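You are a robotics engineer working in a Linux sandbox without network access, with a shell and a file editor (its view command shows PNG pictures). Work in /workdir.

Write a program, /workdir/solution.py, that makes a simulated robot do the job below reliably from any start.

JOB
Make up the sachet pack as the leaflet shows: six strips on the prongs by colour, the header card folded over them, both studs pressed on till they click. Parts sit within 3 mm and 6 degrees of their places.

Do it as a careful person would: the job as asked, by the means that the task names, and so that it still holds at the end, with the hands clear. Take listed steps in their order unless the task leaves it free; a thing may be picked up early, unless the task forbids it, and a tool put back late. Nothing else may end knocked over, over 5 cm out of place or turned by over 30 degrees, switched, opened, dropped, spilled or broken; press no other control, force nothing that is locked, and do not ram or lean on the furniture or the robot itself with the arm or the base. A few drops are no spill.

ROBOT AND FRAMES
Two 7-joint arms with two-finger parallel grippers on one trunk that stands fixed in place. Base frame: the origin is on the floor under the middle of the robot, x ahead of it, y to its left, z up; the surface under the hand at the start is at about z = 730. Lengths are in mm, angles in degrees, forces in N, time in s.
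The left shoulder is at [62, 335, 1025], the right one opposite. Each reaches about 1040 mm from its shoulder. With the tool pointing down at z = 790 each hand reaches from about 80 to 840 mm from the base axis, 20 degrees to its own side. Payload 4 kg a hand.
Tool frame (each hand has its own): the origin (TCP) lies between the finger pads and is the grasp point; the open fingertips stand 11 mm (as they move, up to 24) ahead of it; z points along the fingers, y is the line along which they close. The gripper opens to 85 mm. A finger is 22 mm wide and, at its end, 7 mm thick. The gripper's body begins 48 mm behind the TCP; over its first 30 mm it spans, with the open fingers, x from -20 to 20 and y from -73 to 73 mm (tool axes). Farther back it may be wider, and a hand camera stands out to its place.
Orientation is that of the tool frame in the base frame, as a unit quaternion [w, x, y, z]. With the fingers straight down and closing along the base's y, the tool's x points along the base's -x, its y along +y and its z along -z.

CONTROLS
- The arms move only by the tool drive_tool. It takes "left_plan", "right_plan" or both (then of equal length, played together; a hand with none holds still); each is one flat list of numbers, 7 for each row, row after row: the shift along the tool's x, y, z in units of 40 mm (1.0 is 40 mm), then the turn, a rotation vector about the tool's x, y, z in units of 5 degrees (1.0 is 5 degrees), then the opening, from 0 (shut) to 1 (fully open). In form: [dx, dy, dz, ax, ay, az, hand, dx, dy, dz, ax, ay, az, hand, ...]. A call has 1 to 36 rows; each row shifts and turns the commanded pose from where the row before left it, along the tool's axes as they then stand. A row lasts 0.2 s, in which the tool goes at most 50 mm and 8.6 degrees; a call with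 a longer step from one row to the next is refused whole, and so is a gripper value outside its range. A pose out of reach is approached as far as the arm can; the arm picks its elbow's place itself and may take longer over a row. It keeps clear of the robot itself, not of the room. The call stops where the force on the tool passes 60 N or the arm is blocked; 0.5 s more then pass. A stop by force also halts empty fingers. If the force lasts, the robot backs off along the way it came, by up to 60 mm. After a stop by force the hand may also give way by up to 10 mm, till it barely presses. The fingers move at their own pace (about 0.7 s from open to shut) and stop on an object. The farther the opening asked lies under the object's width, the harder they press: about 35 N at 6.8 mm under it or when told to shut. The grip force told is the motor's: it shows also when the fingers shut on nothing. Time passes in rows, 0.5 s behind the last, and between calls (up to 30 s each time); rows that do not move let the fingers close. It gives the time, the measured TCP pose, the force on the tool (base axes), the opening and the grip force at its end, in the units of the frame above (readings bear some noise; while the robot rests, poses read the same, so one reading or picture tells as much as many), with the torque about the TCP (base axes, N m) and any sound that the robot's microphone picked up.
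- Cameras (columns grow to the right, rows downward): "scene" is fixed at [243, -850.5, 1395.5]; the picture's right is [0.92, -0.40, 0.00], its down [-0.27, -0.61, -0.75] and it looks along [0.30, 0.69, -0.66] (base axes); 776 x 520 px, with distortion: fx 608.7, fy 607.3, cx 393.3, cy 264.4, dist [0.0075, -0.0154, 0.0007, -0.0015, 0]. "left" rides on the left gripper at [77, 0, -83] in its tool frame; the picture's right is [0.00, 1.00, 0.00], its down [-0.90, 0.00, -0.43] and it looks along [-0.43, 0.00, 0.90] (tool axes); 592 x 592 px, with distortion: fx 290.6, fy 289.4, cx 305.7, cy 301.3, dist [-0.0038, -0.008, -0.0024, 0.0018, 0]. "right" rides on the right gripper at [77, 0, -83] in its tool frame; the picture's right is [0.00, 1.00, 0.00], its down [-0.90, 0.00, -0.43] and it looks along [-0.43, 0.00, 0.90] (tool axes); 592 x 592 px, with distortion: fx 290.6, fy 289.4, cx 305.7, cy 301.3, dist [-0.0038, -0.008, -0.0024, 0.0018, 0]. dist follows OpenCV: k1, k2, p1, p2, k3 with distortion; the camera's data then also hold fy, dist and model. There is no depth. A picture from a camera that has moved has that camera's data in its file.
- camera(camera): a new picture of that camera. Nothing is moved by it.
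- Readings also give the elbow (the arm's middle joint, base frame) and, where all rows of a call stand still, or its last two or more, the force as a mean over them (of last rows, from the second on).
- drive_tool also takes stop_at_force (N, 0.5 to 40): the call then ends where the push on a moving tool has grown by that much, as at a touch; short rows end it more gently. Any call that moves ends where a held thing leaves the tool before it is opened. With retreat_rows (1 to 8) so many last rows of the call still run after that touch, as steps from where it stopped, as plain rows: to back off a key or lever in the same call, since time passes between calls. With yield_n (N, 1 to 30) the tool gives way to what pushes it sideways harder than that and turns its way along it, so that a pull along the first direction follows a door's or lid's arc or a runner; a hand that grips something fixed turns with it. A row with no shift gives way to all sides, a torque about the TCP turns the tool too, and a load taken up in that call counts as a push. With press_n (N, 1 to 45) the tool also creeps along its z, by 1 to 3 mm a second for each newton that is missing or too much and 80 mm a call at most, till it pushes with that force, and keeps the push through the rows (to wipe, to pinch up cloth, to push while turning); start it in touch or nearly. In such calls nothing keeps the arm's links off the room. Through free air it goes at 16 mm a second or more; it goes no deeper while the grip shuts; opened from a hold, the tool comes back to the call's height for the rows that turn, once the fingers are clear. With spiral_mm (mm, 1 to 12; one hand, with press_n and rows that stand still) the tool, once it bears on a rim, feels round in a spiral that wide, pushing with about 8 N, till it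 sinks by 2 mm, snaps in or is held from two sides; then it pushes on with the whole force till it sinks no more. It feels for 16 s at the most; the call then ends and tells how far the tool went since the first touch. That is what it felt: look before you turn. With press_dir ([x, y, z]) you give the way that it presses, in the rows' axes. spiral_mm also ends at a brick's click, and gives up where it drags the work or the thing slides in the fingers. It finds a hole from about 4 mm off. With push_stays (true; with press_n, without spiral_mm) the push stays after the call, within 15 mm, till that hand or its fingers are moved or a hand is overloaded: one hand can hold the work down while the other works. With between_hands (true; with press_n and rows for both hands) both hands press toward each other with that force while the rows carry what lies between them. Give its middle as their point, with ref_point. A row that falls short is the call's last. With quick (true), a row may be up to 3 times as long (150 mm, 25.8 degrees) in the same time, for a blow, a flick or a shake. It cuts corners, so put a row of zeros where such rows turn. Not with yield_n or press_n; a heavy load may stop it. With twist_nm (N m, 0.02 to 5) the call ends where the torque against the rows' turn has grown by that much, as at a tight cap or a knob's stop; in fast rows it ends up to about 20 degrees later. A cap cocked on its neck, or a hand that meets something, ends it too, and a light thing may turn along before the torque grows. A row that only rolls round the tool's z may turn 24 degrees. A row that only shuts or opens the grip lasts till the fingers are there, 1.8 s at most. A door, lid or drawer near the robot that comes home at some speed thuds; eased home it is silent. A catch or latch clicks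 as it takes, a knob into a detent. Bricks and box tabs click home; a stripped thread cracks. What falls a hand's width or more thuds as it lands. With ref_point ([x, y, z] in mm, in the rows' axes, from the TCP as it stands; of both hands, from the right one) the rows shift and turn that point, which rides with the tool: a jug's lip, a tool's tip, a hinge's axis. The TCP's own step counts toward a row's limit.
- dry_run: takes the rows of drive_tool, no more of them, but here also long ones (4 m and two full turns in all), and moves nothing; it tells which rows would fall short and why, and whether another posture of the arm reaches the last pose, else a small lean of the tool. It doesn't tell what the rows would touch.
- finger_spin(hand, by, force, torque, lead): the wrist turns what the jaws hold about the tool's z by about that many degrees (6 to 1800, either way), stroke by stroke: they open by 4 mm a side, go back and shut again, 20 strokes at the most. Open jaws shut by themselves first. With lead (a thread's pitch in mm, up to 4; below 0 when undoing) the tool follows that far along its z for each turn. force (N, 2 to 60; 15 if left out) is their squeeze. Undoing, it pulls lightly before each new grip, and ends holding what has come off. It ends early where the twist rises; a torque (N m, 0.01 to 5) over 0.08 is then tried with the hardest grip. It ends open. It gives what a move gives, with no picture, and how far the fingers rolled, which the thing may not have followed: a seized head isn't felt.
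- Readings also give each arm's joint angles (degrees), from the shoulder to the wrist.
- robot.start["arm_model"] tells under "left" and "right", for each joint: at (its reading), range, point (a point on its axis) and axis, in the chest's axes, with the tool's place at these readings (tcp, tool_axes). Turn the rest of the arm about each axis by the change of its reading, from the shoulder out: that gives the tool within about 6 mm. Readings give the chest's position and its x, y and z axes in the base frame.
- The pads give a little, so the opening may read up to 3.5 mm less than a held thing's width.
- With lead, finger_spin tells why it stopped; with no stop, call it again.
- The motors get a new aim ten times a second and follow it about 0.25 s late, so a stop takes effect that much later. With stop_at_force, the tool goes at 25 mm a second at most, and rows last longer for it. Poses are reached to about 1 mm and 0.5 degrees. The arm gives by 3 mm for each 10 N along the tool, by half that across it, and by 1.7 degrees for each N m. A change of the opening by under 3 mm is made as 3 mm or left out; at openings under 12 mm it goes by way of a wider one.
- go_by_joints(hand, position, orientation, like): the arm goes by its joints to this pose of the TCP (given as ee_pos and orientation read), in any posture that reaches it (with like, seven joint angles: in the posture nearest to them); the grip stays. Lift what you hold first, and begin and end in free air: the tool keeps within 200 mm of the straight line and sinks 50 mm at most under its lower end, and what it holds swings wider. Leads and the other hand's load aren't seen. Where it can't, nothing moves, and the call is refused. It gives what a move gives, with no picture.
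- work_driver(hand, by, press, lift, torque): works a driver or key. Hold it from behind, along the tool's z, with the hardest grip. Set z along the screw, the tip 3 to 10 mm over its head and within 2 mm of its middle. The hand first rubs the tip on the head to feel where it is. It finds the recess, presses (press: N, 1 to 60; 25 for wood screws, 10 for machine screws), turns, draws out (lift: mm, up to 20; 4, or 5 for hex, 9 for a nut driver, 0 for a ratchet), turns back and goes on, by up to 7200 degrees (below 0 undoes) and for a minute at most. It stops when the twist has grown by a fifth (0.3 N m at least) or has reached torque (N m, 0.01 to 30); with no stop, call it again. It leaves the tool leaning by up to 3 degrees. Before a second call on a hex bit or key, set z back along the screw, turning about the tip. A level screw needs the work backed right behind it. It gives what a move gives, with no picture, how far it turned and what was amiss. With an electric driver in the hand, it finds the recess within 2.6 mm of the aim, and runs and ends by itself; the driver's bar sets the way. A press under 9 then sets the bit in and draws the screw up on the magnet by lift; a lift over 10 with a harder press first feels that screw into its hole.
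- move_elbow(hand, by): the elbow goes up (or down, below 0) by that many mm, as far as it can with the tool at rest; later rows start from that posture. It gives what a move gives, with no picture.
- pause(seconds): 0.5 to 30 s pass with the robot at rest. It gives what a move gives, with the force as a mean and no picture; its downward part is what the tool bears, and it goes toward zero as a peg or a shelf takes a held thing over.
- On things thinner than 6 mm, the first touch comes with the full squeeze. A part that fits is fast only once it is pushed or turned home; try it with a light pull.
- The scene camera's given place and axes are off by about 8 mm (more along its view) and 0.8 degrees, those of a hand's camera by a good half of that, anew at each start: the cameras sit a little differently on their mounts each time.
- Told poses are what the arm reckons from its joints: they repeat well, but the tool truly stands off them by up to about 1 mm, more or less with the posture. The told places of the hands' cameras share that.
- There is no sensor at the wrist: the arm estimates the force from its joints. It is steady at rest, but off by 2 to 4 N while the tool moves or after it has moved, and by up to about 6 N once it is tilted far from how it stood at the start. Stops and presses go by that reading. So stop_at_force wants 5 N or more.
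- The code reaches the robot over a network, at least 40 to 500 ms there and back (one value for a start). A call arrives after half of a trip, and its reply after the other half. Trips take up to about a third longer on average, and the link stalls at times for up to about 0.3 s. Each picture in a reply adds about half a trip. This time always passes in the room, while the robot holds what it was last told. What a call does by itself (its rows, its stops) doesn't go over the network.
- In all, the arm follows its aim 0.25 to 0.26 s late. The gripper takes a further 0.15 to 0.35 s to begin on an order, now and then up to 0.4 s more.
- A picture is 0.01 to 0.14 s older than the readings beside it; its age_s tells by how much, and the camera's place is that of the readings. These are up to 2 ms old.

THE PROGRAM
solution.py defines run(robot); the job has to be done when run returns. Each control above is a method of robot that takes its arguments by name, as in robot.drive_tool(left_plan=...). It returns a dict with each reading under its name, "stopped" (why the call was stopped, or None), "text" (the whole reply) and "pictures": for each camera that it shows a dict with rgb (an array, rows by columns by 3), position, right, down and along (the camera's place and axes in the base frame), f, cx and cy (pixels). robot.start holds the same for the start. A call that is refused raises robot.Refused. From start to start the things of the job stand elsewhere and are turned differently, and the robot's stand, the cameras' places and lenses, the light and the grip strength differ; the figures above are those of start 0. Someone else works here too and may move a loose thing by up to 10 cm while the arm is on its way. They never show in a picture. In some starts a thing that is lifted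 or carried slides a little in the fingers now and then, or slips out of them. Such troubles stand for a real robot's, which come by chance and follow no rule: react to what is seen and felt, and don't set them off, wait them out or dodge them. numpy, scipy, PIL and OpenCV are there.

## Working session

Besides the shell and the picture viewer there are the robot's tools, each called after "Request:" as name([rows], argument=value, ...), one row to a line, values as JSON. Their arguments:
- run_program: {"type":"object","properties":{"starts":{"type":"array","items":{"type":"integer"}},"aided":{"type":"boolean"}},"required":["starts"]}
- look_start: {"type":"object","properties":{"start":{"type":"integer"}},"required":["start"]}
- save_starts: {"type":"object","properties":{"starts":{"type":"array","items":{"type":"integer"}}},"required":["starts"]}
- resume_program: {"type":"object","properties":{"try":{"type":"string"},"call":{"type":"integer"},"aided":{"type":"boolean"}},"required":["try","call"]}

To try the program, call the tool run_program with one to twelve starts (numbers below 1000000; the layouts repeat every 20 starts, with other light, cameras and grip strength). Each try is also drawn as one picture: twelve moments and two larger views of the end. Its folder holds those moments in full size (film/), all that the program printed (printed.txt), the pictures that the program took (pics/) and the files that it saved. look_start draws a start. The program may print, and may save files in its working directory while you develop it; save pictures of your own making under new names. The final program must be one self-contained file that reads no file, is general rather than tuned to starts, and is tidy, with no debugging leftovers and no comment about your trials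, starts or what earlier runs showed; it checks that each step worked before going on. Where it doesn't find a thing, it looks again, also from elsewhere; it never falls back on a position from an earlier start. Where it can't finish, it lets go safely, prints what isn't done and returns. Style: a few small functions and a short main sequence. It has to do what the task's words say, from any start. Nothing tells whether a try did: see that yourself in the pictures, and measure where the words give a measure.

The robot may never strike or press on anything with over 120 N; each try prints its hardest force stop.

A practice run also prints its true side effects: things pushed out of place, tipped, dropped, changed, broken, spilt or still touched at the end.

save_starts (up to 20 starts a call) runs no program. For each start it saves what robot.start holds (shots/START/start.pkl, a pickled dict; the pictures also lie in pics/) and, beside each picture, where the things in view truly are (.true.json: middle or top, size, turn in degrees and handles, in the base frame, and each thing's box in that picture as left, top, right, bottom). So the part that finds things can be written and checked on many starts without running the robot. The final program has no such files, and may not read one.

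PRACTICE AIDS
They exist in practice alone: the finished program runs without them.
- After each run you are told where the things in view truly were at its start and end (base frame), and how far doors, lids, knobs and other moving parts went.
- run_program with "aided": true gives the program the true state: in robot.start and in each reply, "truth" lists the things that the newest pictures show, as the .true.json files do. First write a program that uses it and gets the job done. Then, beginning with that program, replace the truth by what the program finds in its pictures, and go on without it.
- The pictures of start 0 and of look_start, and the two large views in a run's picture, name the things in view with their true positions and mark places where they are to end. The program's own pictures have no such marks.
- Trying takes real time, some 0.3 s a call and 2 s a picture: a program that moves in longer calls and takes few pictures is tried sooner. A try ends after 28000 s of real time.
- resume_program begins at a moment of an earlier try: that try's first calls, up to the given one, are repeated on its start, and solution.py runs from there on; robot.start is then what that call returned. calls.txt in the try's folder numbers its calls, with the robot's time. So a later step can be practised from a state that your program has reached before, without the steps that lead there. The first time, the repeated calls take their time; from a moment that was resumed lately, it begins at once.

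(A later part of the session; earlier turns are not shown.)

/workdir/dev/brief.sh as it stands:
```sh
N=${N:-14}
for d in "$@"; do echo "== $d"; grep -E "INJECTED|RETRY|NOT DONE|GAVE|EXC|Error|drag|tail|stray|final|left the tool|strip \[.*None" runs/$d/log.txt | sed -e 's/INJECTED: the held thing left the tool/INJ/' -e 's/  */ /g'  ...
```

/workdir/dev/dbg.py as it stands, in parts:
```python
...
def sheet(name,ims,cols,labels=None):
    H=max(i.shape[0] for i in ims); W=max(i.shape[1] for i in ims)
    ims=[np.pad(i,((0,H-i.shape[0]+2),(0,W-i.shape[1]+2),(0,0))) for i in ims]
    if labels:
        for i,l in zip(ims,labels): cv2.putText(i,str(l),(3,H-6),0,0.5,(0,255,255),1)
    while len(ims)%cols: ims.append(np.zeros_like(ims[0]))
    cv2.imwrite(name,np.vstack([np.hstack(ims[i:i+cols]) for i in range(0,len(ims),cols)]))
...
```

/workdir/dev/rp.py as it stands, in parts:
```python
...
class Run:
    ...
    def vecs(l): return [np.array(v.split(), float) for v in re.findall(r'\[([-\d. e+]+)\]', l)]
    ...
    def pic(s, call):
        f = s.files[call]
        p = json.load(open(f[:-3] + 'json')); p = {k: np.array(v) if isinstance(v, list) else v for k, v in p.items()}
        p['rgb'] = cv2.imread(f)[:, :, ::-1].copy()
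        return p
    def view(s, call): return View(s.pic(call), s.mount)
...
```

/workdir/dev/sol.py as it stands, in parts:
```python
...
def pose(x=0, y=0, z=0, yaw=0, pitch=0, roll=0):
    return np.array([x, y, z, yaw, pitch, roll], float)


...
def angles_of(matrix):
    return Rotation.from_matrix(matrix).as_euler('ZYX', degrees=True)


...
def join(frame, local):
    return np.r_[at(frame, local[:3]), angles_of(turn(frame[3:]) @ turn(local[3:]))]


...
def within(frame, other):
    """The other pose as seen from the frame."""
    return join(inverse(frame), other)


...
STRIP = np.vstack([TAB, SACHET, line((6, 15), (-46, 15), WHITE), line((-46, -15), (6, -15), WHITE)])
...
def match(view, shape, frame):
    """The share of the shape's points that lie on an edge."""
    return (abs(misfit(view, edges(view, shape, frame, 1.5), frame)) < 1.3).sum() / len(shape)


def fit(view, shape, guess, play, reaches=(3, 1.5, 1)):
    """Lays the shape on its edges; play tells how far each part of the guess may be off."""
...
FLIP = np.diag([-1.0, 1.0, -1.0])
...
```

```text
truly, parts that move: second sachet of the first chilli strip turns from -60 (shut) to 60 (open) degrees: 0 at the start, -7.9 to 58 on the way, 0 at the end; third sachet of the first chilli strip turns from -60 (shut) to 60 (open) degrees: -0 at the start, -9.7 to 16.1 on the way, -0 at the end; second sachet of the first turmeric strip turns from -60 (shut) to 60 (open) degrees: 0 at the start, -6 to 57.6 on the way, 0 at the end; last sachet of the first chilli strip turns from -60 (shut) to 60 (open) degrees: 0 at the start, 0 to 3.4 on the way, 3.4 at the end; third sachet of the first turmeric strip turns from -60 (shut) to 60 (open) degrees: -0 at the start, -9.3 to 16 on the way, -0 at the end;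 header card spine turns from 90 (shut) to 0 (open) degrees: -0 at the start, -0 to 97.5 on the way, 88.4 at the end; header card front turns from 90 (shut) to 0 (open) degrees: -0 at the start, -0 to 94.9 on the way, 90.7 at the end; kitchen scale tare button slides from 0 (shut) to 2 (open) mm: -0 at the start, -0 to -0 on the way, -0 at the end
retries 4 injected 0

start 204: the program ran to its end; ended at 344 s after 263 calls; force stops 0; side effects: none; picture: runs/028_start204/film.png
truly, at the start (base frame, mm): pepper strip middle [450.0, -55.0, 754.0], turned -90.0 degrees; pepper strip middle [450.0, -373.0, 754.0], turned -90.0 degrees; turmeric strip middle [450.0, 13.0, 754.0], turned -90.0 degrees; turmeric strip middle [450.0, -441.0, 754.0], turned -90.0 degrees; chilli strip middle [450.0, 81.0, 754.0], turned -90.0 degrees; chilli strip middle [450.0, -305.0, 754.0], turned -90.0 degrees; fastener stud middle [530.0, -61.0, 746.0], turned 168.0 degrees; fastener stud middle [563.0, -294.0, 746.0], turned 14.0 degrees; second sachet of the first chilli strip middle [402.0, 81.0, 754.0], turned to 0.0 degrees (shut -60.0, open 60.0); header card middle [476.0, -180.0, 764.0], turned -90.0 degrees; third sachet of the first chilli strip middle [362.0, 81.0, 754.0], turned to -0.0 degrees (shut -60.0, open 60.0); header card spine middle [501.0, -180.0, 755.0], turned to -0.0 degrees (shut 90.0, open 0.0); second sachet of the other chilli strip middle [402.0, -305.0, 754.0], turned to 0.0 degrees (shut -60.0, open 60.0); header card front middle [526.0, -180.0, 755.0], turned to -0.0 degrees (shut 90.0, open 0.0); last sachet of the first chilli strip middle [322.0, 81.0, 754.0], turned to 0.0 degrees (shut -60.0, open 60.0); second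 sachet of the first turmeric strip middle [402.0, 13.0, 754.0], turned to 0.0 degrees (shut -60.0, open 60.0)
truly, at the end (base frame, mm): pepper strip middle [461.0, -155.0, 757.0], turned -89.0 degrees; pepper strip middle [460.0, -206.0, 757.0], turned -90.0 degrees; turmeric strip middle [461.0, -154.0, 761.0], turned -89.0 degrees; turmeric strip middle [461.0, -206.0, 761.0], turned -90.0 degrees; chilli strip middle [461.0, -153.0, 765.0], turned -92.0 degrees; chilli strip middle [461.0, -206.0, 765.0], turned -89.0 degrees; fastener stud middle [480.0, -154.0, 776.0], turned 167.0 degrees; fastener stud middle [480.0, -206.0, 776.0], turned 14.0 degrees; second sachet of the other chilli strip middle [413.0, -207.0, 765.0], turned to 0.0 degrees (shut -60.0, open 60.0); second sachet of the other turmeric strip middle [413.0, -207.0, 761.0], turned to 0.0 degrees (shut -60.0, open 60.0); header card front middle [476.0, -180.0, 769.0], turned to 90.5 degrees (shut 90.0, open 0.0); third sachet of the other chilli strip middle [373.0, -207.0, 765.0], turned to -0.0 degrees (shut -60.0, open 60.0); second sachet of the other pepper strip middle [412.0, -206.0, 757.0], turned to 0.0 degrees (shut -60.0, open 60.0); third sachet of the other turmeric strip middle [373.0, -207.0, 761.0], turned to -0.0 degrees (shut -60.0, open 60.0); third sachet of the other pepper strip middle [372.0, -206.0, 757.0], turned to -0.0 degrees (shut -60.0, open 60.0); second sachet of the first chilli strip middle [413.0, -151.0, 765.0], turned to 0.0 degrees (shut -60.0, open 60.0)
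truly, parts that move: second sachet of the first chilli strip turns from -60 (shut) to 60 (open) degrees: 0 at the start, -5.7 to 57.7 on the way, 0 at the end; third sachet of the first chilli strip turns from -60 (shut) to 60 (open) degrees: -0 at the start, -9.7 to 16.1 on the way, -0 at the end; header card spine turns from 90 (shut) to 0 (open) degrees: -0 at the start, -0 to 97.5 on the way, 88.6 at the end; second sachet of the other chilli strip turns from -60 (shut) to 60 (open) degrees: 0 at the start, -0.7 to 57.2 on the way, 0 at the end; header card front turns from 90 (shut) to 0 (open) degrees: -0 at the start, -0 to 99 on the way, 90.5 at the end; last sachet of the first chilli strip turns from -60 (shut) to 60 (open) degrees: 0 at the start, 0 to 3.3 on the way, 3.3 at the end; second sachet of the first turmeric strip turns from -60 (shut) to 60 (open) degrees: 0 at the start, -5.5 to 59.3 on the way, 0 at the end; kitchen scale tare button slides from 0 (shut) to 2 (open) mm: -0 at the start, -0 to -0 on the way, -0 at the end
retries 0 injected 0

start 205: the program ran to its end; ended at 401 s after 288 calls; force stops 0; side effects: none; picture: runs/028_start205/film.png
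truly, at the start (base frame, mm): pepper strip middle [450.0, -55.0, 754.0], turned -90.0 degrees; pepper strip middle [450.0, -373.0, 754.0], turned -90.0 degrees; turmeric strip middle [450.0, 13.0, 754.0], turned -90.0 degrees; turmeric strip middle [450.0, -441.0, 754.0], turned -90.0 degrees; chilli strip middle [450.0, 81.0, 754.0], turned -90.0 degrees; chilli strip middle [450.0, -305.0, 754.0], turned -90.0 degrees; fastener stud middle [577.0, -22.0, 746.0], turned 102.0 degrees; fastener stud middle [495.0, -255.0, 746.0], turned 151.0 degrees; header card middle [476.0, -180.0, 764.0], turned -90.0 degrees; header card spine middle [501.0, -180.0, 755.0], turned to -0.0 degrees (shut 90.0, open 0.0); header card front middle [526.0, -180.0, 755.0], turned to -0.0 degrees (shut 90.0, open 0.0); second sachet of the other chilli strip middle [402.0, -305.0, 754.0], turned to 0.0 degrees (shut -60.0, open 60.0); sachet pack work board middle [405.0, -180.0, 744.0], turned -90.0 degrees; third sachet of the other chilli strip middle [362.0, -305.0, 754.0], turned to -0.0 degrees (shut -60.0, open 60.0); sachet pack leaflet middle [742.0, -196.0, 863.0], turned -86.0 degrees; second sachet of the other pepper strip middle [402.0, -373.0, 754.0], turned to 0.0 degrees (shut -60.0, open 60.0)
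truly, at the end (base frame, mm): pepper strip middle [461.0, -153.0, 757.0], turned -91.0 degrees; pepper strip middle [461.0, -206.0, 757.0], turned -91.0 degrees; turmeric strip middle [461.0, -153.0, 761.0], turned -91.0 degrees; turmeric strip middle [461.0, -206.0, 761.0], turned -90.0 degrees; chilli strip middle [461.0, -154.0, 765.0], turned -91.0 degrees; chilli strip middle [461.0, -206.0, 765.0], turned -91.0 degrees; fastener stud middle [480.0, -154.0, 776.0], turned 102.0 degrees; fastener stud middle [480.0, -206.0, 776.0], turned -139.0 degrees; second sachet of the other chilli strip middle [413.0, -205.0, 765.0], turned to 0.0 degrees (shut -60.0, open 60.0); second sachet of the other turmeric strip middle [413.0, -205.0, 761.0], turned to 0.0 degrees (shut -60.0, open 60.0); header card front middle [476.0, -180.0, 769.0], turned to 87.7 degrees (shut 90.0, open 0.0); third sachet of the other chilli strip middle [373.0, -205.0, 765.0], turned to -0.0 degrees (shut -60.0, open 60.0); second sachet of the other pepper strip middle [413.0, -205.0, 757.0], turned to 0.0 degrees (shut -60.0, open 60.0); third sachet of the other turmeric strip middle [373.0, -205.0, 761.0], turned to -0.0 degrees (shut -60.0, open 60.0); second sachet of the first chilli strip middle [413.0, -153.0, 765.0], turned to 0.0 degrees (shut -60.0, open 60.0); third sachet of the other pepper strip middle [373.0, -205.0, 757.0], turned to -0.0 degrees (shut -60.0, open 60.0)
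truly, parts that move: header card spine turns from 90 (shut) to 0 (open) degrees: -0 at the start, -0 to 98.2 on the way, 91.4 at the end; header card front turns from 90 (shut) to 0 (open) degrees: -0 at the start, -0 to 98.9 on the way, 87.7 at the end; second sachet of the other chilli strip turns from -60 (shut) to 60 (open) degrees: 0 at the start, -1.3 to 54.8 on the way, 0 at the end; third sachet of the other chilli strip turns from -60 (shut) to 60 (open) degrees: -0 at the start, -10.9 to 15.3 on the way, -0 at the end; second sachet of the other pepper strip turns from -60 (shut) to 60 (open) degrees: 0 at the start, -0.1 to 57.5 on the way, 0 at the end; last sachet of the other chilli strip turns from -60 (shut) to 60 (open) degrees: 0 at the start, 0 to 3.2 on the way, 3.2 at the end; second sachet of the first pepper strip turns from -60 (shut) to 60 (open) degrees: 0 at the start, -2.5 to 57.3 on the way, 0 at the end; third sachet of the first pepper strip turns from -60 (shut) to 60 (open) degrees: -0 at the start, -9.8 to 16 on the way, -0 at the end
retries 1 injected 0

start 206: the program ran to its end; ended at 356 s after 264 calls; force stops 0; side effects: none; picture: runs/028_start206/film.png
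truly, at the start (base frame, mm): pepper strip middle [450.0, -105.0, 754.0], turned -90.0 degrees; pepper strip middle [450.0, -423.0, 754.0], turned -90.0 degrees; turmeric strip middle [450.0, -37.0, 754.0], turned -90.0 degrees; turmeric strip middle [450.0, -491.0, 754.0], turned -90.0 degrees; chilli strip middle [450.0, 31.0, 754.0], turned -90.0 degrees; chilli strip middle [450.0, -355.0, 754.0], turned -90.0 degrees; fastener stud middle [546.0, -60.0, 746.0], turned 156.0 degrees; fastener stud middle [509.0, -355.0, 746.0], turned -103.0 degrees; header card middle [476.0, -230.0, 764.0], turned -90.0 degrees; second sachet of the other chilli strip middle [402.0, -355.0, 754.0], turned to 0.0 degrees (shut -60.0, open 60.0); header card spine middle [501.0, -230.0, 755.0], turned to -0.0 degrees (shut 90.0, open 0.0); header card front middle [526.0, -230.0, 755.0], turned to -0.0 degrees (shut 90.0, open 0.0); second sachet of the first chilli strip middle [402.0, 31.0, 754.0], turned to 0.0 degrees (shut -60.0, open 60.0); second sachet of the other pepper strip middle [402.0, -423.0, 754.0], turned to 0.0 degrees (shut -60.0, open 60.0); sachet pack leaflet middle [724.0, -330.0, 863.0], turned -97.0 degrees; third sachet of the other chilli strip middle [362.0, -355.0, 754.0], turned to -0.0 degrees (shut -60.0, open 60.0)
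truly, at the end (base frame, mm): pepper strip middle [460.0, -204.0, 757.0], turned -90.0 degrees; pepper strip middle [461.0, -257.0, 757.0], turned -89.0 degrees; turmeric strip middle [461.0, -203.0, 761.0], turned -89.0 degrees; turmeric strip middle [461.0, -257.0, 761.0], turned -89.0 degrees; chilli strip middle [461.0, -204.0, 765.0], turned -90.0 degrees; chilli strip middle [461.0, -257.0, 765.0], turned -89.0 degrees; fastener stud middle [480.0, -204.0, 776.0], turned 155.0 degrees; fastener stud middle [480.0, -256.0, 776.0], turned -103.0 degrees; second sachet of the other chilli strip middle [413.0, -257.0, 765.0], turned to 0.0 degrees (shut -60.0, open 60.0); header card front middle [476.0, -230.0, 769.0], turned to 87.7 degrees (shut 90.0, open 0.0); second sachet of the first chilli strip middle [413.0, -204.0, 765.0], turned to 0.0 degrees (shut -60.0, open 60.0); second sachet of the other turmeric strip middle [413.0, -257.0, 761.0], turned to 0.0 degrees (shut -60.0, open 60.0); third sachet of the other chilli strip middle [373.0, -258.0, 765.0], turned to -0.0 degrees (shut -60.0, open 60.0); second sachet of the first turmeric strip middle [413.0, -204.0, 761.0], turned to 0.0 degrees (shut -60.0, open 60.0); second sachet of the other pepper strip middle [413.0, -258.0, 757.0], turned to 0.0 degrees (shut -60.0, open 60.0); third sachet of the first chilli strip middle [373.0, -204.0, 765.0], turned to -0.0 degrees (shut -60.0, open 60.0)
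truly, parts that move: second sachet of the other chilli strip turns from -60 (shut) to 60 (open) degrees: 0 at the start, -0.6 to 59.1 on the way, 0 at the end; header card spine turns from 90 (shut) to 0 (open) degrees: -0 at the start, -0 to 98.3 on the way, 91.4 at the end; header card front turns from 90 (shut) to 0 (open) degrees: -0 at the start, -0 to 99.2 on the way, 87.7 at the end; second sachet of the first chilli strip turns from -60 (shut) to 60 (open) degrees: 0 at the start, -5.8 to 59.2 on the way, 0 at the end; second sachet of the other pepper strip turns from -60 (shut) to 60 (open) degrees: 0 at the start, -0.1 to 57.7 on the way, 0 at the end; third sachet of the other chilli strip turns from -60 (shut) to 60 (open) degrees: -0 at the start, -10 to 16.8 on the way, -0 at the end; third sachet of the other pepper strip turns from -60 (shut) to 60 (open) degrees: -0 at the start, -9.9 to 16.1 on the way, -0 at the end; kitchen scale tare button slides from 0 (shut) to 2 (open) mm: -0 at the start, -0 to -0 on the way, -0 at the end
retries 0 injected 0

start 207: the program ran to its end; ended at 444 s after 269 calls; force stops 0; side effects: none; picture: runs/028_start207/film.png
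truly, at the start (base frame, mm): pepper strip middle [450.0, -105.0, 754.0], turned -90.0 degrees; pepper strip middle [450.0, -423.0, 754.0], turned -90.0 degrees; turmeric strip middle [450.0, -37.0, 754.0], turned -90.0 degrees; turmeric strip middle [450.0, -491.0, 754.0], turned -90.0 degrees; chilli strip middle [450.0, 31.0, 754.0], turned -90.0 degrees; chilli strip middle [450.0, -355.0, 754.0], turned -90.0 degrees; fastener stud middle [548.0, -73.0, 746.0], turned 135.0 degrees; fastener stud middle [513.0, -366.0, 746.0], turned -81.0 degrees; header card middle [476.0, -230.0, 764.0], turned -90.0 degrees; header card spine middle [501.0, -230.0, 755.0], turned to -0.0 degrees (shut 90.0, open 0.0); header card front middle [526.0, -230.0, 755.0], turned to -0.0 degrees (shut 90.0, open 0.0); second sachet of the other chilli strip middle [402.0, -355.0, 754.0], turned to 0.0 degrees (shut -60.0, open 60.0); sachet pack work board middle [405.0, -230.0, 744.0], turned -90.0 degrees; third sachet of the other chilli strip middle [362.0, -355.0, 754.0], turned to -0.0 degrees (shut -60.0, open 60.0); second sachet of the other pepper strip middle [402.0, -423.0, 754.0], turned to 0.0 degrees (shut -60.0, open 60.0); second sachet of the first chilli strip middle [402.0, 31.0, 754.0], turned to 0.0 degrees (shut -60.0, open 60.0)
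truly, at the end (base frame, mm): pepper strip middle [461.0, -204.0, 757.0], turned -90.0 degrees; pepper strip middle [461.0, -256.0, 757.0], turned -90.0 degrees; turmeric strip middle [461.0, -203.0, 761.0], turned -90.0 degrees; turmeric strip middle [461.0, -256.0, 761.0], turned -90.0 degrees; chilli strip middle [461.0, -203.0, 765.0], turned -90.0 degrees; chilli strip middle [461.0, -256.0, 765.0], turned -90.0 degrees; fastener stud middle [480.0, -204.0, 776.0], turned 135.0 degrees; fastener stud middle [480.0, -256.0, 776.0], turned -80.0 degrees; second sachet of the other chilli strip middle [413.0, -256.0, 765.0], turned to 0.0 degrees (shut -60.0, open 60.0); header card front middle [476.0, -230.0, 769.0], turned to 90.9 degrees (shut 90.0, open 0.0); second sachet of the first chilli strip middle [413.0, -203.0, 765.0], turned to 0.0 degrees (shut -60.0, open 60.0); second sachet of the other turmeric strip middle [413.0, -256.0, 761.0], turned to 0.0 degrees (shut -60.0, open 60.0); third sachet of the other chilli strip middle [373.0, -255.0, 765.0], turned to -0.0 degrees (shut -60.0, open 60.0); second sachet of the first turmeric strip middle [413.0, -203.0, 761.0], turned to 0.0 degrees (shut -60.0, open 60.0); second sachet of the other pepper strip middle [412.0, -255.0, 757.0], turned to 0.0 degrees (shut -60.0, open 60.0); third sachet of the first chilli strip middle [373.0, -203.0, 765.0], turned to -0.0 degrees (shut -60.0, open 60.0)
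truly, parts that move: header card spine turns from 90 (shut) to 0 (open) degrees: -0 at the start, -0 to 97.5 on the way, 88.1 at the end; header card front turns from 90 (shut) to 0 (open) degrees: -0 at the start, -0 to 101.1 on the way, 90.9 at the end; second sachet of the other chilli strip turns from -60 (shut) to 60 (open) degrees: 0 at the start, -0.6 to 57.3 on the way, 0 at the end; third sachet of the other chilli strip turns from -60 (shut) to 60 (open) degrees: -0 at the start, -9.5 to 15.9 on the way, -0 at the end; second sachet of the other pepper strip turns from -60 (shut) to 60 (open) degrees: 0 at the start, 0 to 57.5 on the way, 0 at the end; second sachet of the first chilli strip turns from -60 (shut) to 60 (open) degrees: 0 at the start, -6.5 to 57.8 on the way, 0 at the end; last sachet of the other chilli strip turns from -60 (shut) to 60 (open) degrees: 0 at the start, 0 to 3.3 on the way, 3.3 at the end; kitchen scale tare button slides from 0 (shut) to 2 (open) mm: -0 at the start, -0 to -0 on the way, -0 at the end
retries 0 injected 0

start 208: the program ran to its end; ended at 350 s after 257 calls; force stops 0; side effects: none; picture: runs/028_start208/film.png
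truly, at the start (base frame, mm): pepper strip middle [450.0, -105.0, 754.0], turned -90.0 degrees; pepper strip middle [450.0, -423.0, 754.0], turned -90.0 degrees; turmeric strip middle [450.0, -37.0, 754.0], turned -90.0 degrees; turmeric strip middle [450.0, -491.0, 754.0], turned -90.0 degrees; chilli strip middle [450.0, 31.0, 754.0], turned -90.0 degrees; chilli strip middle [450.0, -355.0, 754.0], turned -90.0 degrees; fastener stud middle [559.0, -94.0, 746.0], turned 178.0 degrees; fastener stud middle [577.0, -368.0, 746.0], turned 5.0 degrees; second sachet of the other chilli strip middle [402.0, -355.0, 754.0], turned to 0.0 degrees (shut -60.0, open 60.0); second sachet of the other pepper strip middle [402.0, -423.0, 754.0], turned to 0.0 degrees (shut -60.0, open 60.0); header card middle [476.0, -230.0, 764.0], turned -90.0 degrees; second sachet of the first chilli strip middle [402.0, 31.0, 754.0], turned to 0.0 degrees (shut -60.0, open 60.0); header card spine middle [501.0, -230.0, 755.0], turned to -0.0 degrees (shut 90.0, open 0.0); third sachet of the other chilli strip middle [362.0, -355.0, 754.0], turned to -0.0 degrees (shut -60.0, open 60.0); header card front middle [526.0, -230.0, 755.0], turned to -0.0 degrees (shut 90.0, open 0.0); third sachet of the other pepper strip middle [362.0, -423.0, 754.0], turned to -0.0 degrees (shut -60.0, open 60.0)
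truly, at the end (base frame, mm): pepper strip middle [461.0, -203.0, 757.0], turned -89.0 degrees; pepper strip middle [461.0, -256.0, 757.0], turned -90.0 degrees; turmeric strip middle [461.0, -203.0, 761.0], turned -90.0 degrees; turmeric strip middle [461.0, -256.0, 761.0], turned -90.0 degrees; chilli strip middle [461.0, -204.0, 765.0], turned -90.0 degrees; chilli strip middle [461.0, -256.0, 765.0], turned -90.0 degrees; fastener stud middle [480.0, -204.0, 776.0], turned 178.0 degrees; fastener stud middle [480.0, -256.0, 776.0], turned 20.0 degrees; second sachet of the other chilli strip middle [413.0, -256.0, 765.0], turned to 0.0 degrees (shut -60.0, open 60.0); header card front middle [476.0, -230.0, 769.0], turned to 89.5 degrees (shut 90.0, open 0.0); second sachet of the first chilli strip middle [413.0, -204.0, 765.0], turned to 0.0 degrees (shut -60.0, open 60.0); second sachet of the other turmeric strip middle [413.0, -256.0, 761.0], turned to 0.0 degrees (shut -60.0, open 60.0); third sachet of the other chilli strip middle [373.0, -256.0, 765.0], turned to -0.0 degrees (shut -60.0, open 60.0); second sachet of the first turmeric strip middle [413.0, -203.0, 761.0], turned to 0.0 degrees (shut -60.0, open 60.0); second sachet of the other pepper strip middle [413.0, -256.0, 757.0], turned to 0.0 degrees (shut -60.0, open 60.0); third sachet of the first chilli strip middle [373.0, -204.0, 765.0], turned to -0.0 degrees (shut -60.0, open 60.0)
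truly, parts that move: second sachet of the other chilli strip turns from -60 (shut) to 60 (open) degrees: 0 at the start, -0.7 to 56.2 on the way, 0 at the end; second sachet of the other pepper strip turns from -60 (shut) to 60 (open) degrees: 0 at the start, -0.1 to 57.7 on the way, 0 at the end; second sachet of the first chilli strip turns from -60 (shut) to 60 (open) degrees: 0 at the start, -7.4 to 57.7 on the way, 0 at the end; header card spine turns from 90 (shut) to 0 (open) degrees: -0 at the start, -0 to 97.5 on the way, 89.6 at the end; third sachet of the other chilli strip turns from -60 (shut) to 60 (open) degrees: -0 at the start, -11.1 to 15.8 on the way, -0 at the end; header card front turns from 90 (shut) to 0 (open) degrees: -0 at the start, -0 to 98.4 on the way, 89.5 at the end; third sachet of the other pepper strip turns from -60 (shut) to 60 (open) degrees: -0 at the start, -9.8 to 16 on the way, -0 at the end; kitchen scale tare button slides from 0 (shut) to 2 (open) mm: -0 at the start, -0 to -0 on the way, -0 at the end
retries 0 injected 0

start 209: the program ran to its end; ended at 347 s after 260 calls; force stops 0; side effects: none; picture: runs/028_start209/film.png
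truly, at the start (base frame, mm): pepper strip middle [450.0, -105.0, 754.0], turned -90.0 degrees; pepper strip middle [450.0, -423.0, 754.0], turned -90.0 degrees; turmeric strip middle [450.0, -37.0, 754.0], turned -90.0 degrees; turmeric strip middle [450.0, -491.0, 754.0], turned -90.0 degrees; chilli strip middle [450.0, 31.0, 754.0], turned -90.0 degrees; chilli strip middle [450.0, -355.0, 754.0], turned -90.0 degrees; fastener stud middle [527.0, -80.0, 746.0], turned 92.0 degrees; fastener stud middle [555.0, -364.0, 746.0], turned -128.0 degrees; header card front middle [526.0, -230.0, 755.0], turned to -0.0 degrees (shut 90.0, open 0.0); header card middle [476.0, -230.0, 764.0], turned -90.0 degrees; header card spine middle [501.0, -230.0, 755.0], turned to -0.0 degrees (shut 90.0, open 0.0); sachet pack leaflet middle [738.0, -284.0, 863.0], turned -98.0 degrees; second sachet of the other chilli strip middle [402.0, -355.0, 754.0], turned to 0.0 degrees (shut -60.0, open 60.0); second sachet of the other pepper strip middle [402.0, -423.0, 754.0], turned to 0.0 degrees (shut -60.0, open 60.0); third sachet of the other chilli strip middle [362.0, -355.0, 754.0], turned to -0.0 degrees (shut -60.0, open 60.0); sachet pack work board middle [405.0, -230.0, 744.0], turned -90.0 degrees
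truly, at the end (base frame, mm): pepper strip middle [461.0, -203.0, 757.0], turned -90.0 degrees; pepper strip middle [461.0, -256.0, 757.0], turned -91.0 degrees; turmeric strip middle [461.0, -203.0, 761.0], turned -91.0 degrees; turmeric strip middle [461.0, -256.0, 761.0], turned -90.0 degrees; chilli strip middle [461.0, -204.0, 765.0], turned -90.0 degrees; chilli strip middle [461.0, -256.0, 765.0], turned -90.0 degrees; fastener stud middle [480.0, -204.0, 776.0], turned 92.0 degrees; fastener stud middle [480.0, -256.0, 776.0], turned -127.0 degrees; header card front middle [476.0, -230.0, 769.0], turned to 89.1 degrees (shut 90.0, open 0.0); second sachet of the other chilli strip middle [413.0, -256.0, 765.0], turned to 0.0 degrees (shut -60.0, open 60.0); second sachet of the first chilli strip middle [413.0, -203.0, 765.0], turned to 0.0 degrees (shut -60.0, open 60.0); second sachet of the other turmeric strip middle [413.0, -256.0, 761.0], turned to 0.0 degrees (shut -60.0, open 60.0); third sachet of the other chilli strip middle [373.0, -256.0, 765.0], turned to -0.0 degrees (shut -60.0, open 60.0); second sachet of the first turmeric strip middle [413.0, -202.0, 761.0], turned to 0.0 degrees (shut -60.0, open 60.0); second sachet of the other pepper strip middle [413.0, -256.0, 757.0], turned to 0.0 degrees (shut -60.0, open 60.0); third sachet of the first chilli strip middle [373.0, -203.0, 765.0], turned to -0.0 degrees (shut -60.0, open 60.0)
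truly, parts that move: header card front turns from 90 (shut) to 0 (open) degrees: -0 at the start, -0 to 104.3 on the way, 89.1 at the end; header card spine turns from 90 (shut) to 0 (open) degrees: -0 at the start, -0 to 97.5 on the way, 90 at the end; second sachet of the other chilli strip turns from -60 (shut) to 60 (open) degrees: 0 at the start, -0.7 to 57.5 on the way, 0 at the end; second sachet of the other pepper strip turns from -60 (shut) to 60 (open) degrees: 0 at the start, 0 to 58.9 on the way, 0 at the end; third sachet of the other chilli strip turns from -60 (shut) to 60 (open) degrees: -0 at the start, -9.3 to 16 on the way, -0 at the end; kitchen scale tare button slides from 0 (shut) to 2 (open) mm: -0 at the start, -0 to -0 on the way, -0 at the end; second sachet of the first pepper strip turns from -60 (shut) to 60 (open) degrees: 0 at the start, -2.4 to 59.1 on the way, 0 at the end; third sachet of the first pepper strip turns from -60 (shut) to 60 (open) degrees: -0 at the start, -9.5 to 16.8 on the way, -0 at the end
retries 0 injected 0

start 212: the program ran to its end; ended at 426 s after 253 calls; force stops 0; side effects: none; picture: runs/028_start212/film.png
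truly, at the start (base frame, mm): pepper strip middle [450.0, -205.0, 754.0], turned -90.0 degrees; pepper strip middle [450.0, -523.0, 754.0], turned -90.0 degrees; turmeric strip middle [450.0, -137.0, 754.0], turned -90.0 degrees; turmeric strip middle [450.0, -591.0, 754.0], turned -90.0 degrees; chilli strip middle [450.0, -69.0, 754.0], turned -90.0 degrees; chilli strip middle [450.0, -455.0, 754.0], turned -90.0 degrees; fastener stud middle [548.0, -198.0, 746.0], turned 92.0 degrees; fastener stud middle [551.0, -446.0, 746.0], turned -136.0 degrees; third sachet of the first chilli strip middle [362.0, -69.0, 754.0], turned to -0.0 degrees (shut -60.0, open 60.0); second sachet of the first chilli strip middle [402.0, -69.0, 754.0], turned to 0.0 degrees (shut -60.0, open 60.0); last sachet of the first chilli strip middle [322.0, -69.0, 754.0], turned to 0.0 degrees (shut -60.0, open 60.0); third sachet of the first turmeric strip middle [362.0, -137.0, 754.0], turned to -0.0 degrees (shut -60.0, open 60.0); second sachet of the first turmeric strip middle [402.0, -137.0, 754.0], turned to 0.0 degrees (shut -60.0, open 60.0); last sachet of the first turmeric strip middle [322.0, -137.0, 754.0], turned to 0.0 degrees (shut -60.0, open 60.0); second sachet of the other turmeric strip middle [402.0, -591.0, 754.0], turned to 0.0 degrees (shut -60.0, open 60.0); second sachet of the other pepper strip middle [402.0, -523.0, 754.0], turned to 0.0 degrees (shut -60.0, open 60.0)
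truly, at the end (base frame, mm): pepper strip middle [461.0, -304.0, 757.0], turned -91.0 degrees; pepper strip middle [461.0, -355.0, 757.0], turned -91.0 degrees; turmeric strip middle [462.0, -303.0, 761.0], turned -90.0 degrees; turmeric strip middle [461.0, -355.0, 761.0], turned -91.0 degrees; chilli strip middle [462.0, -302.0, 765.0], turned -92.0 degrees; chilli strip middle [461.0, -355.0, 765.0], turned -90.0 degrees; fastener stud middle [480.0, -304.0, 776.0], turned 93.0 degrees; fastener stud middle [480.0, -356.0, 776.0], turned -136.0 degrees; second sachet of the first chilli strip middle [413.0, -301.0, 765.0], turned to 0.0 degrees (shut -60.0, open 60.0); second sachet of the first turmeric strip middle [413.0, -303.0, 761.0], turned to 0.0 degrees (shut -60.0, open 60.0); third sachet of the first chilli strip middle [373.0, -300.0, 765.0], turned to 0.0 degrees (shut -60.0, open 60.0); header card front middle [476.0, -330.0, 769.0], turned to 89.4 degrees (shut 90.0, open 0.0); second sachet of the first pepper strip middle [413.0, -303.0, 757.0], turned to 0.0 degrees (shut -60.0, open 60.0); third sachet of the first turmeric strip middle [373.0, -303.0, 761.0], turned to 0.0 degrees (shut -60.0, open 60.0); third sachet of the first pepper strip middle [373.0, -303.0, 757.0], turned to -0.0 degrees (shut -60.0, open 60.0); second sachet of the other chilli strip middle [413.0, -355.0, 765.0], turned to 0.0 degrees (shut -60.0, open 60.0)
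truly, parts that move: third sachet of the first chilli strip turns from -60 (shut) to 60 (open) degrees: -0 at the start, -9.7 to 16.2 on the way, 0 at the end; second sachet of the first chilli strip turns from -60 (shut) to 60 (open) degrees: 0 at the start, -6.2 to 58.1 on the way, 0 at the end; last sachet of the first chilli strip turns from -60 (shut) to 60 (open) degrees: 0 at the start, 0 to 3.3 on the way, 3.3 at the end; third sachet of the first turmeric strip turns from -60 (shut) to 60 (open) degrees: -0 at the start, -9.2 to 16 on the way, 0 at the end; second sachet of the first turmeric strip turns from -60 (shut) to 60 (open) degrees: 0 at the start, -5.8 to 57.7 on the way, 0 at the end; last sachet of the first turmeric strip turns from -60 (shut) to 60 (open) degrees: 0 at the start, 0 to 3.4 on the way, 0 at the end; second sachet of the other turmeric strip turns from -60 (shut) to 60 (open) degrees: 0 at the start, -0.8 to 57.6 on the way, 0 at the end; second sachet of the other pepper strip turns from -60 (shut) to 60 (open) degrees: 0 at the start, -0.3 to 59.1 on the way, 0 at the end
retries 0 injected 0

start 220: the program ran to its end; ended at 427 s after 258 calls; force stops 0; side effects: none; picture: runs/028_start220/film.png
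truly, at the start (base frame, mm): pepper strip middle [500.0, -155.0, 754.0], turned -90.0 degrees; pepper strip middle [500.0, -473.0, 754.0], turned -90.0 degrees; turmeric strip middle [500.0, -87.0, 754.0], turned -90.0 degrees; turmeric strip middle [500.0, -541.0, 754.0], turned -90.0 degrees; chilli strip middle [500.0, -19.0, 754.0], turned -90.0 degrees; chilli strip middle [500.0, -405.0, 754.0], turned -90.0 degrees; fastener stud middle [554.0, -124.0, 746.0], turned 31.0 degrees; fastener stud middle [552.0, -434.0, 746.0], turned -39.0 degrees; last sachet of the first chilli strip middle [372.0, -19.0, 754.0], turned to 0.0 degrees (shut -60.0, open 60.0); third sachet of the first chilli strip middle [412.0, -19.0, 754.0], turned to -0.0 degrees (shut -60.0, open 60.0); second sachet of the first chilli strip middle [452.0, -19.0, 754.0], turned to 0.0 degrees (shut -60.0, open 60.0); last sachet of the first turmeric strip middle [372.0, -87.0, 754.0], turned to 0.0 degrees (shut -60.0, open 60.0); third sachet of the first turmeric strip middle [412.0, -87.0, 754.0], turned to -0.0 degrees (shut -60.0, open 60.0); second sachet of the first turmeric strip middle [452.0, -87.0, 754.0], turned to 0.0 degrees (shut -60.0, open 60.0); last sachet of the first pepper strip middle [372.0, -155.0, 754.0], turned to 0.0 degrees (shut -60.0, open 60.0); third sachet of the first pepper strip middle [412.0, -155.0, 754.0], turned to -0.0 degrees (shut -60.0, open 60.0)
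truly, at the end (base frame, mm): pepper strip middle [510.0, -253.0, 757.0], turned -90.0 degrees; turmeric strip middle [510.0, -254.0, 761.0], turned -90.0 degrees; chilli strip middle [511.0, -254.0, 765.0], turned -90.0 degrees; chilli strip middle [511.0, -306.0, 765.0], turned -90.0 degrees; fastener stud middle [530.0, -254.0, 776.0], turned 32.0 degrees; fastener stud middle [530.0, -306.0, 776.0], turned -35.0 degrees; third sachet of the first chilli strip middle [423.0, -254.0, 765.0], turned to -0.0 degrees (shut -60.0, open 60.0); second sachet of the first chilli strip middle [463.0, -254.0, 765.0], turned to 0.0 degrees (shut -60.0, open 60.0); last sachet of the first chilli strip middle [383.0, -254.0, 765.0], turned to 0.0 degrees (shut -60.0, open 60.0); third sachet of the first turmeric strip middle [422.0, -254.0, 761.0], turned to -0.0 degrees (shut -60.0, open 60.0); third sachet of the other chilli strip middle [423.0, -307.0, 765.0], turned to -0.0 degrees (shut -60.0, open 60.0); second sachet of the first turmeric strip middle [462.0, -254.0, 761.0], turned to 0.0 degrees (shut -60.0, open 60.0); second sachet of the other chilli strip middle [463.0, -306.0, 765.0], turned to 0.0 degrees (shut -60.0, open 60.0); last sachet of the first turmeric strip middle [382.0, -254.0, 761.0], turned to 0.0 degrees (shut -60.0, open 60.0); third sachet of the first pepper strip middle [422.0, -254.0, 757.0], turned to -0.0 degrees (shut -60.0, open 60.0); last sachet of the other chilli strip middle [383.0, -307.0, 765.0], turned to 0.0 degrees (shut -60.0, open 60.0)
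truly, parts that move: last sachet of the first chilli strip turns from -60 (shut) to 60 (open) degrees: 0 at the start, 0 to 3.3 on the way, 0 at the end; third sachet of the first chilli strip turns from -60 (shut) to 60 (open) degrees: -0 at the start, -9.6 to 16 on the way, -0 at the end; second sachet of the first chilli strip turns from -60 (shut) to 60 (open) degrees: 0 at the start, -7.7 to 57.6 on the way, 0 at the end; last sachet of the first turmeric strip turns from -60 (shut) to 60 (open) degrees: 0 at the start, 0 to 3.3 on the way, 0 at the end; third sachet of the first turmeric strip turns from -60 (shut) to 60 (open) degrees: -0 at the start, -9.1 to 16.1 on the way, -0 at the end; second sachet of the first turmeric strip turns from -60 (shut) to 60 (open) degrees: 0 at the start, -7.3 to 57.9 on the way, 0 at the end; last sachet of the first pepper strip turns from -60 (shut) to 60 (open) degrees: 0 at the start, -16.8 to 3.3 on the way, 0 at the end; third sachet of the first pepper strip turns from -60 (shut) to 60 (open) degrees: -0 at the start, -9.8 to 16 on the way, -0 at the end
retries 0 injected 0

start 230: the program ran to its end; ended at 481 s after 263 calls; force stops 0; side effects: none; picture: runs/028_start230/film.png
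truly, at the start (base frame, mm): pepper strip middle [450.0, -155.0, 754.0], turned -90.0 degrees; pepper strip middle [450.0, -473.0, 754.0], turned -90.0 degrees; turmeric strip middle [450.0, -87.0, 754.0], turned -90.0 degrees; turmeric strip middle [450.0, -541.0, 754.0], turned -90.0 degrees; chilli strip middle [450.0, -19.0, 754.0], turned -90.0 degrees; chilli strip middle [450.0, -405.0, 754.0], turned -90.0 degrees; fastener stud middle [530.0, -180.0, 746.0], turned -90.0 degrees; fastener stud middle [554.0, -407.0, 746.0], turned -61.0 degrees; header card middle [476.0, -280.0, 764.0], turned -90.0 degrees; second sachet of the other chilli strip middle [402.0, -405.0, 754.0], turned to 0.0 degrees (shut -60.0, open 60.0); header card front middle [526.0, -280.0, 755.0], turned to -0.0 degrees (shut 90.0, open 0.0); header card spine middle [501.0, -280.0, 755.0], turned to -0.0 degrees (shut 90.0, open 0.0); second sachet of the other pepper strip middle [402.0, -473.0, 754.0], turned to 0.0 degrees (shut -60.0, open 60.0); third sachet of the other chilli strip middle [362.0, -405.0, 754.0], turned to -0.0 degrees (shut -60.0, open 60.0); third sachet of the other pepper strip middle [362.0, -473.0, 754.0], turned to -0.0 degrees (shut -60.0, open 60.0); second sachet of the other turmeric strip middle [402.0, -541.0, 754.0], turned to 0.0 degrees (shut -60.0, open 60.0)
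truly, at the end (base frame, mm): pepper strip middle [460.0, -253.0, 757.0], turned -91.0 degrees; pepper strip middle [461.0, -305.0, 757.0], turned -90.0 degrees; turmeric strip middle [461.0, -253.0, 761.0], turned -91.0 degrees; chilli strip middle [461.0, -253.0, 765.0], turned -91.0 degrees; chilli strip middle [461.0, -305.0, 765.0], turned -90.0 degrees; fastener stud middle [480.0, -254.0, 776.0], turned -90.0 degrees; fastener stud middle [480.0, -306.0, 776.0], turned -60.0 degrees; second sachet of the first chilli strip middle [413.0, -252.0, 765.0], turned to 0.0 degrees (shut -60.0, open 60.0); header card front middle [476.0, -280.0, 769.0], turned to 89.8 degrees (shut 90.0, open 0.0); second sachet of the first turmeric strip middle [413.0, -253.0, 761.0], turned to 0.0 degrees (shut -60.0, open 60.0); third sachet of the first chilli strip middle [373.0, -252.0, 765.0], turned to -0.0 degrees (shut -60.0, open 60.0); second sachet of the other chilli strip middle [413.0, -305.0, 765.0], turned to 0.0 degrees (shut -60.0, open 60.0); second sachet of the first pepper strip middle [412.0, -252.0, 757.0], turned to 0.0 degrees (shut -60.0, open 60.0); third sachet of the first turmeric strip middle [373.0, -252.0, 761.0], turned to -0.0 degrees (shut -60.0, open 60.0); second sachet of the other turmeric strip middle [413.0, -305.0, 761.0], turned to 0.0 degrees (shut -60.0, open 60.0); third sachet of the other chilli strip middle [373.0, -305.0, 765.0], turned to -0.0 degrees (shut -60.0, open 60.0)
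truly, parts that move: second sachet of the other chilli strip turns from -60 (shut) to 60 (open) degrees: 0 at the start, -0.7 to 59.1 on the way, 0 at the end; header card front turns from 90 (shut) to 0 (open) degrees: -0 at the start, -0 to 102.1 on the way, 89.8 at the end; header card spine turns from 90 (shut) to 0 (open) degrees: -0 at the start, -0 to 97.6 on the way, 89.3 at the end; second sachet of the other pepper strip turns from -60 (shut) to 60 (open) degrees: 0 at the start, -0.2 to 57.7 on the way, 0 at the end; third sachet of the other chilli strip turns from -60 (shut) to 60 (open) degrees: -0 at the start, -9.8 to 16.7 on the way, -0 at the end; third sachet of the other pepper strip turns from -60 (shut) to 60 (open) degrees: -0 at the start, -10.4 to 16.1 on the way, -0 at the end; second sachet of the other turmeric strip turns from -60 (shut) to 60 (open) degrees: 0 at the start, -0.7 to 57.8 on the way, 0 at the end; kitchen scale tare button slides from 0 (shut) to 2 (open) mm: -0 at the start, -0 to -0 on the way, -0 at the end
retries 0 injected 0
```

```bash
cd /workdir && sh dev/brief.sh 028_start201 028_start202 028_start203 028_start205 028_start204 028_start207 028_start220 028_start230; grep -h "RETRY" -B4 runs/028_start20[125]/log.txt | cut -c1-140 | sed -e 's/  */ /g'; grep -h "comb" runs/028_*/log.txt | awk '{print $3}' | sort | uniq -c
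```

```text
== 028_start201
211 - stud is no longer where it was|254 final 0.43
== 028_start202
144 *  stopped in row 5 : the held thing left the tool [406, -79, 906]|264 final 1.03|272 final -0.17
== 028_start203
110 * [] stopped in row 10 : the held thing left the tool [375, -256, 905]|177 *  stopped in row 5 : the held thing left the tool [375, -258, 906]|183 strip [ 12 -82 -13 -3 0 0 ] 1 None|186 drag [ 12 -82 -13 -3 0 0 ] 12 [ 48 -86 0 0 0 0]|187 - fingers did not get the strip|202 drag [ 47 -83 -13 -0 0 0 ] 12 [ 70 -86 0 0 0 0]|203 - fingers did not get the strip|304 final -0.73|312 final 0.49
== 028_start205
151 - strip is not on its prong|275 final 1.03|283 final -0.40
== 028_start204
250 final 1.28|258 final 0.36
== 028_start207
246 final 1.09|255 final -0.55|264 final 0.49
== 028_start220
253 final 0.50
== 028_start230
250 final 1.39|258 final 0.24
207 card [ 476.61 -231.51 755. -0.3 0. 0. ]
209 stud [-21. -85. -4.5]
209 stud [ 65.33 -68.96 -4.5 ]
209 stud [67.94 84.36 -4.5 ]
211 RETRY the stud is no longer where it was
--
138 strip [ -7.55 260.31 -1. 0.06 0. 0. ] 0.98 [-34. 0. 16. 0. 0. 0.]
142 gripped 29.90 0.99
142 held [ 34.08 0.37 -16.91 0.09 0.34 -0.23] [ 0.81 -0.02 -0.79 0.01 0.43 0.32]
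144 * ['heard: thud'] stopped in row 5 (right hand): the held thing left the tool; the commanded pose is now the measured one [406.2, -79
144 RETRY the part slipped out of the fingers
--
145 in hand [ 41.38 2.08 -17.31 2.07 -1.98 2.37] 0.62
147 * [] stopped in row 7 (right hand): the force on the tool changed by as much as was asked; the commanded pose now lies on the row's l
151 follow 0.03 0.65 [ 476.77 -178.28 755. -0.02 0. 0. ]
151 on prong [-4.83 0.39 0. 0.34 0. 0. ] 0.42 chilli
151 RETRY the strip is not on its prong
     48 29.90
     24 30.00
```

```bash
cd /workdir && awk '$1>=140 && $1<=170' runs/028_start205/log.txt | cut -c1-120 | sed -e 's/  */ /g' | head -24; echo; grep -h "in hand" runs/02[1678]_*/log.txt | awk '{print $NF}' | sort -n | head -40 | paste -sd' '; grep -h "in hand" runs/02[1678]_*/log.txt | wc -l; python - <<'E'
import sys; sys.path.insert(0,'dev')
from rp import *
r=Run('028_start205')
c=[c for c in r.cams if 140<=c<=152]; print(c)
ims=[cv2.resize(r.pic(k)['rgb'][120:480,150:460],None,fx=1.3,fy=1.3) for k in c[:3]]
sheet('v/a.png',ims,3,list(map(str,c[:3])))
E
```

```text
141 gripped 30.00 0.99
141 held [ 33.59 1.38 -16.86 0.6 0.11 0.12] [ 0.69 0.03 -0.64 -0.02 0.45 0.02]
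145 in hand [ 38.79 2.71 -21.39 2.91 1.05 2.2 ] 0.59
145 in hand [ 41.38 2.08 -17.31 2.07 -1.98 2.37] 0.62
147 * [] stopped in row 7 (right hand): the force on the tool changed by as much as was asked; the commanded pose now
151 follow 0.03 0.65 [ 476.77 -178.28 755. -0.02 0. 0. ]
151 on prong [-4.83 0.39 0. 0.34 0. 0. ] 0.42 chilli
151 RETRY the strip is not on its prong
159 strip [ 2.82 23.88 13.26 -1.63 9.53 0.13] 0.65 [-34. 0. 16. -0. 0. -0.]
161 strip [ 1.34 23.93 14.55 -2.49 6.85 -0.4 ] 0.58 [-34. 0. 16. 0. 0. -0.]
165 gripped 30.00 0.66
165 held [ 32.59 1.43 -13.14 1.18 -6.98 -4.17] [ 0. -0. 0. 0. 0. 0.]
169 in hand [ 31.79 1.21 -12.57 1.25 -10.15 4.23] 0.61
169 in hand [ 35.15 1.69 -10.33 1.48 -11.87 -5.93] 0.50
169 in hand [ 27.3 1.26 -14.67 1.25 -9.21 1.68] 0.63

0.50 0.59 0.61 0.62 0.63 0.68 0.68 0.68 0.68 0.69 0.69 0.69 0.69 0.69 0.69 0.70 0.71 0.71 0.71 0.71 0.71 0.72 0.72 0.72 0.73 0.73 0.73 0.73 0.73 0.73 0.73 0.73 0.73 0.73 0.73 0.73 0.73 0.73 0.73 0.73
197
[141, 145, 151]
```

View /workdir/v/a.png

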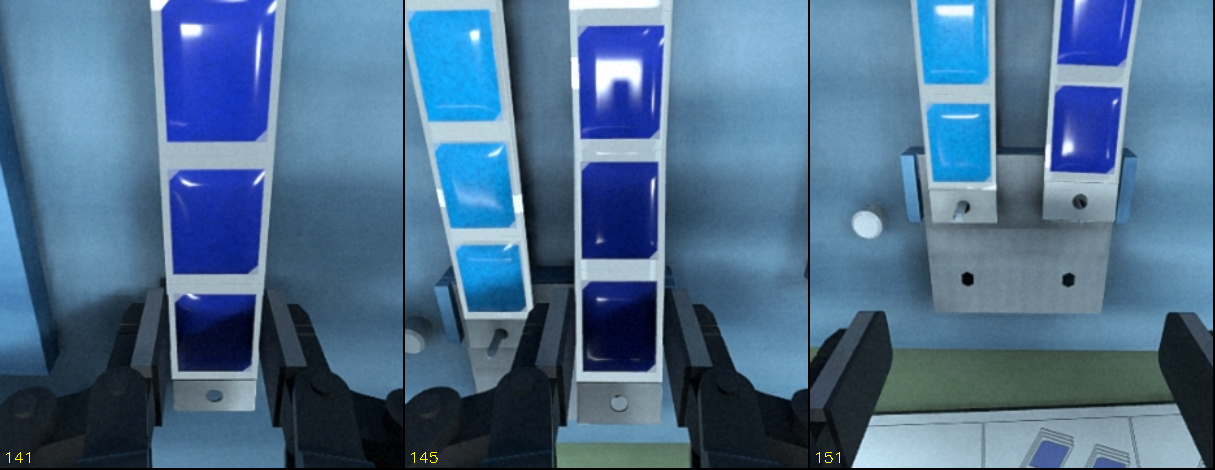

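```bash
cd /workdir && cat > dev/inhand.py <<'E'
import sys,glob; sys.path.insert(0,'/workdir/dev')
from rp import *
def handpose(r,c):
    while 'right_ee_pos' not in r.calls[c-1]: c-=1
    w,x,y,z=r.calls[c-1]['right_orientation']
    return np.r_[r.calls[c-1]['right_ee_pos'], angles_of(Rotation.from_quat([x,y,z,w]).as_matrix()@FLIP)]
def cases(pats):
    for pat in pats:
      for d in sorted(glob.glob('/workdir/runs/'+pat)):
        r=Run(d); held=None; last=None
        for l in r.log:
            if ' held [' in l: held,bias=r.vecs(l)
            if 'in hand' in l and int(l.split()[0])!=last:
                last=int(l.split()[0]); yield r,last,held,bias
if __name__=='__main__':
    r=Run('028_start205')
    for r,c,held,bias in cases(['028_start205']):
        if c not in (145,169): continue
        v=r.view(c); hand=handpose(r,c); print(c,held)
        for p in (-24,-16,-8,0,8,16):
            g=join(hand, join(pose(0,0,-16,0,p), held+pose(z=16)))
            for play in (pose(4,1,4,3,8,3),pose(4,1,4,1,10,1)):
                s=fit(v,STRIP,g,play); print(p, within(hand,join(s,bias)), round(match(v,STRIP,s),2))
E
python dev/inhand.py
```

```text
145 [ 33.59   1.38 -16.86   0.6    0.11   0.12]
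-24 [ 36.04   0.9   -8.57  -0.44 -21.95  -1.45] 0.51
-24 [ 36.18   0.93  -8.78  -0.35 -21.74  -0.3 ] 0.51
-16 [ 36.4    0.95  -9.02  -0.32 -21.05  -1.02] 0.51
-16 [ 36.55   0.97  -9.17  -0.25 -20.9   -0.18] 0.52
-8 [ 32.64   1.1  -11.82   0.05 -17.94  -0.44] 0.85
-8 [ 32.67   1.1  -11.86   0.07 -17.92  -0.2 ] 0.85
0 [ 38.55   2.69 -21.19   2.94   1.21   2.16] 0.58
0 [ 38.59   2.69 -21.22   2.9    1.13   1.81] 0.58
8 [ 37.38   3.08 -24.08   3.73   6.44   0.85] 0.47
8 [ 37.58   3.11 -24.29   3.68   6.42   0.59] 0.47
16 [ 35.93  -0.46 -30.41  -2.91  15.2   -2.48] 0.52
16 [ 35.21  -0.37 -29.69  -2.9   15.52  -2.31] 0.52
169 [ 32.59   1.43 -13.14   1.18  -6.98  -4.17]
-24 [ 30.05   0.61  -2.8   -0.67 -25.41  -8.84] 0.55
-24 [ 30.06   0.63  -2.81  -0.62 -25.28  -8.87] 0.55
-16 [ 30.07   0.62  -2.8   -0.64 -25.37  -8.76] 0.55
-16 [ 30.14   0.63  -2.85  -0.6  -25.29  -8.68] 0.56
-8 [ 32.17   1.06  -8.1    0.52 -16.96  -4.62] 0.56
-8 [ 32.13   1.01  -8.09   0.44 -17.4   -3.97] 0.55
0 [ 31.79   1.23 -12.58   1.25 -10.13   4.25] 0.61
0 [ 32.03   1.3  -12.66   1.28 -10.16   2.42] 0.61
8 [ 29.55   1.31 -13.33   1.39  -9.72   1.56] 0.59
8 [ 29.52   1.3  -13.26   1.35  -9.82   1.5 ] 0.59
16 [ 29.53   1.31 -13.29   1.4   -9.77   1.58] 0.59
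16 [ 29.07   1.21 -12.37   1.1  -12.56   1.2 ] 0.61
```

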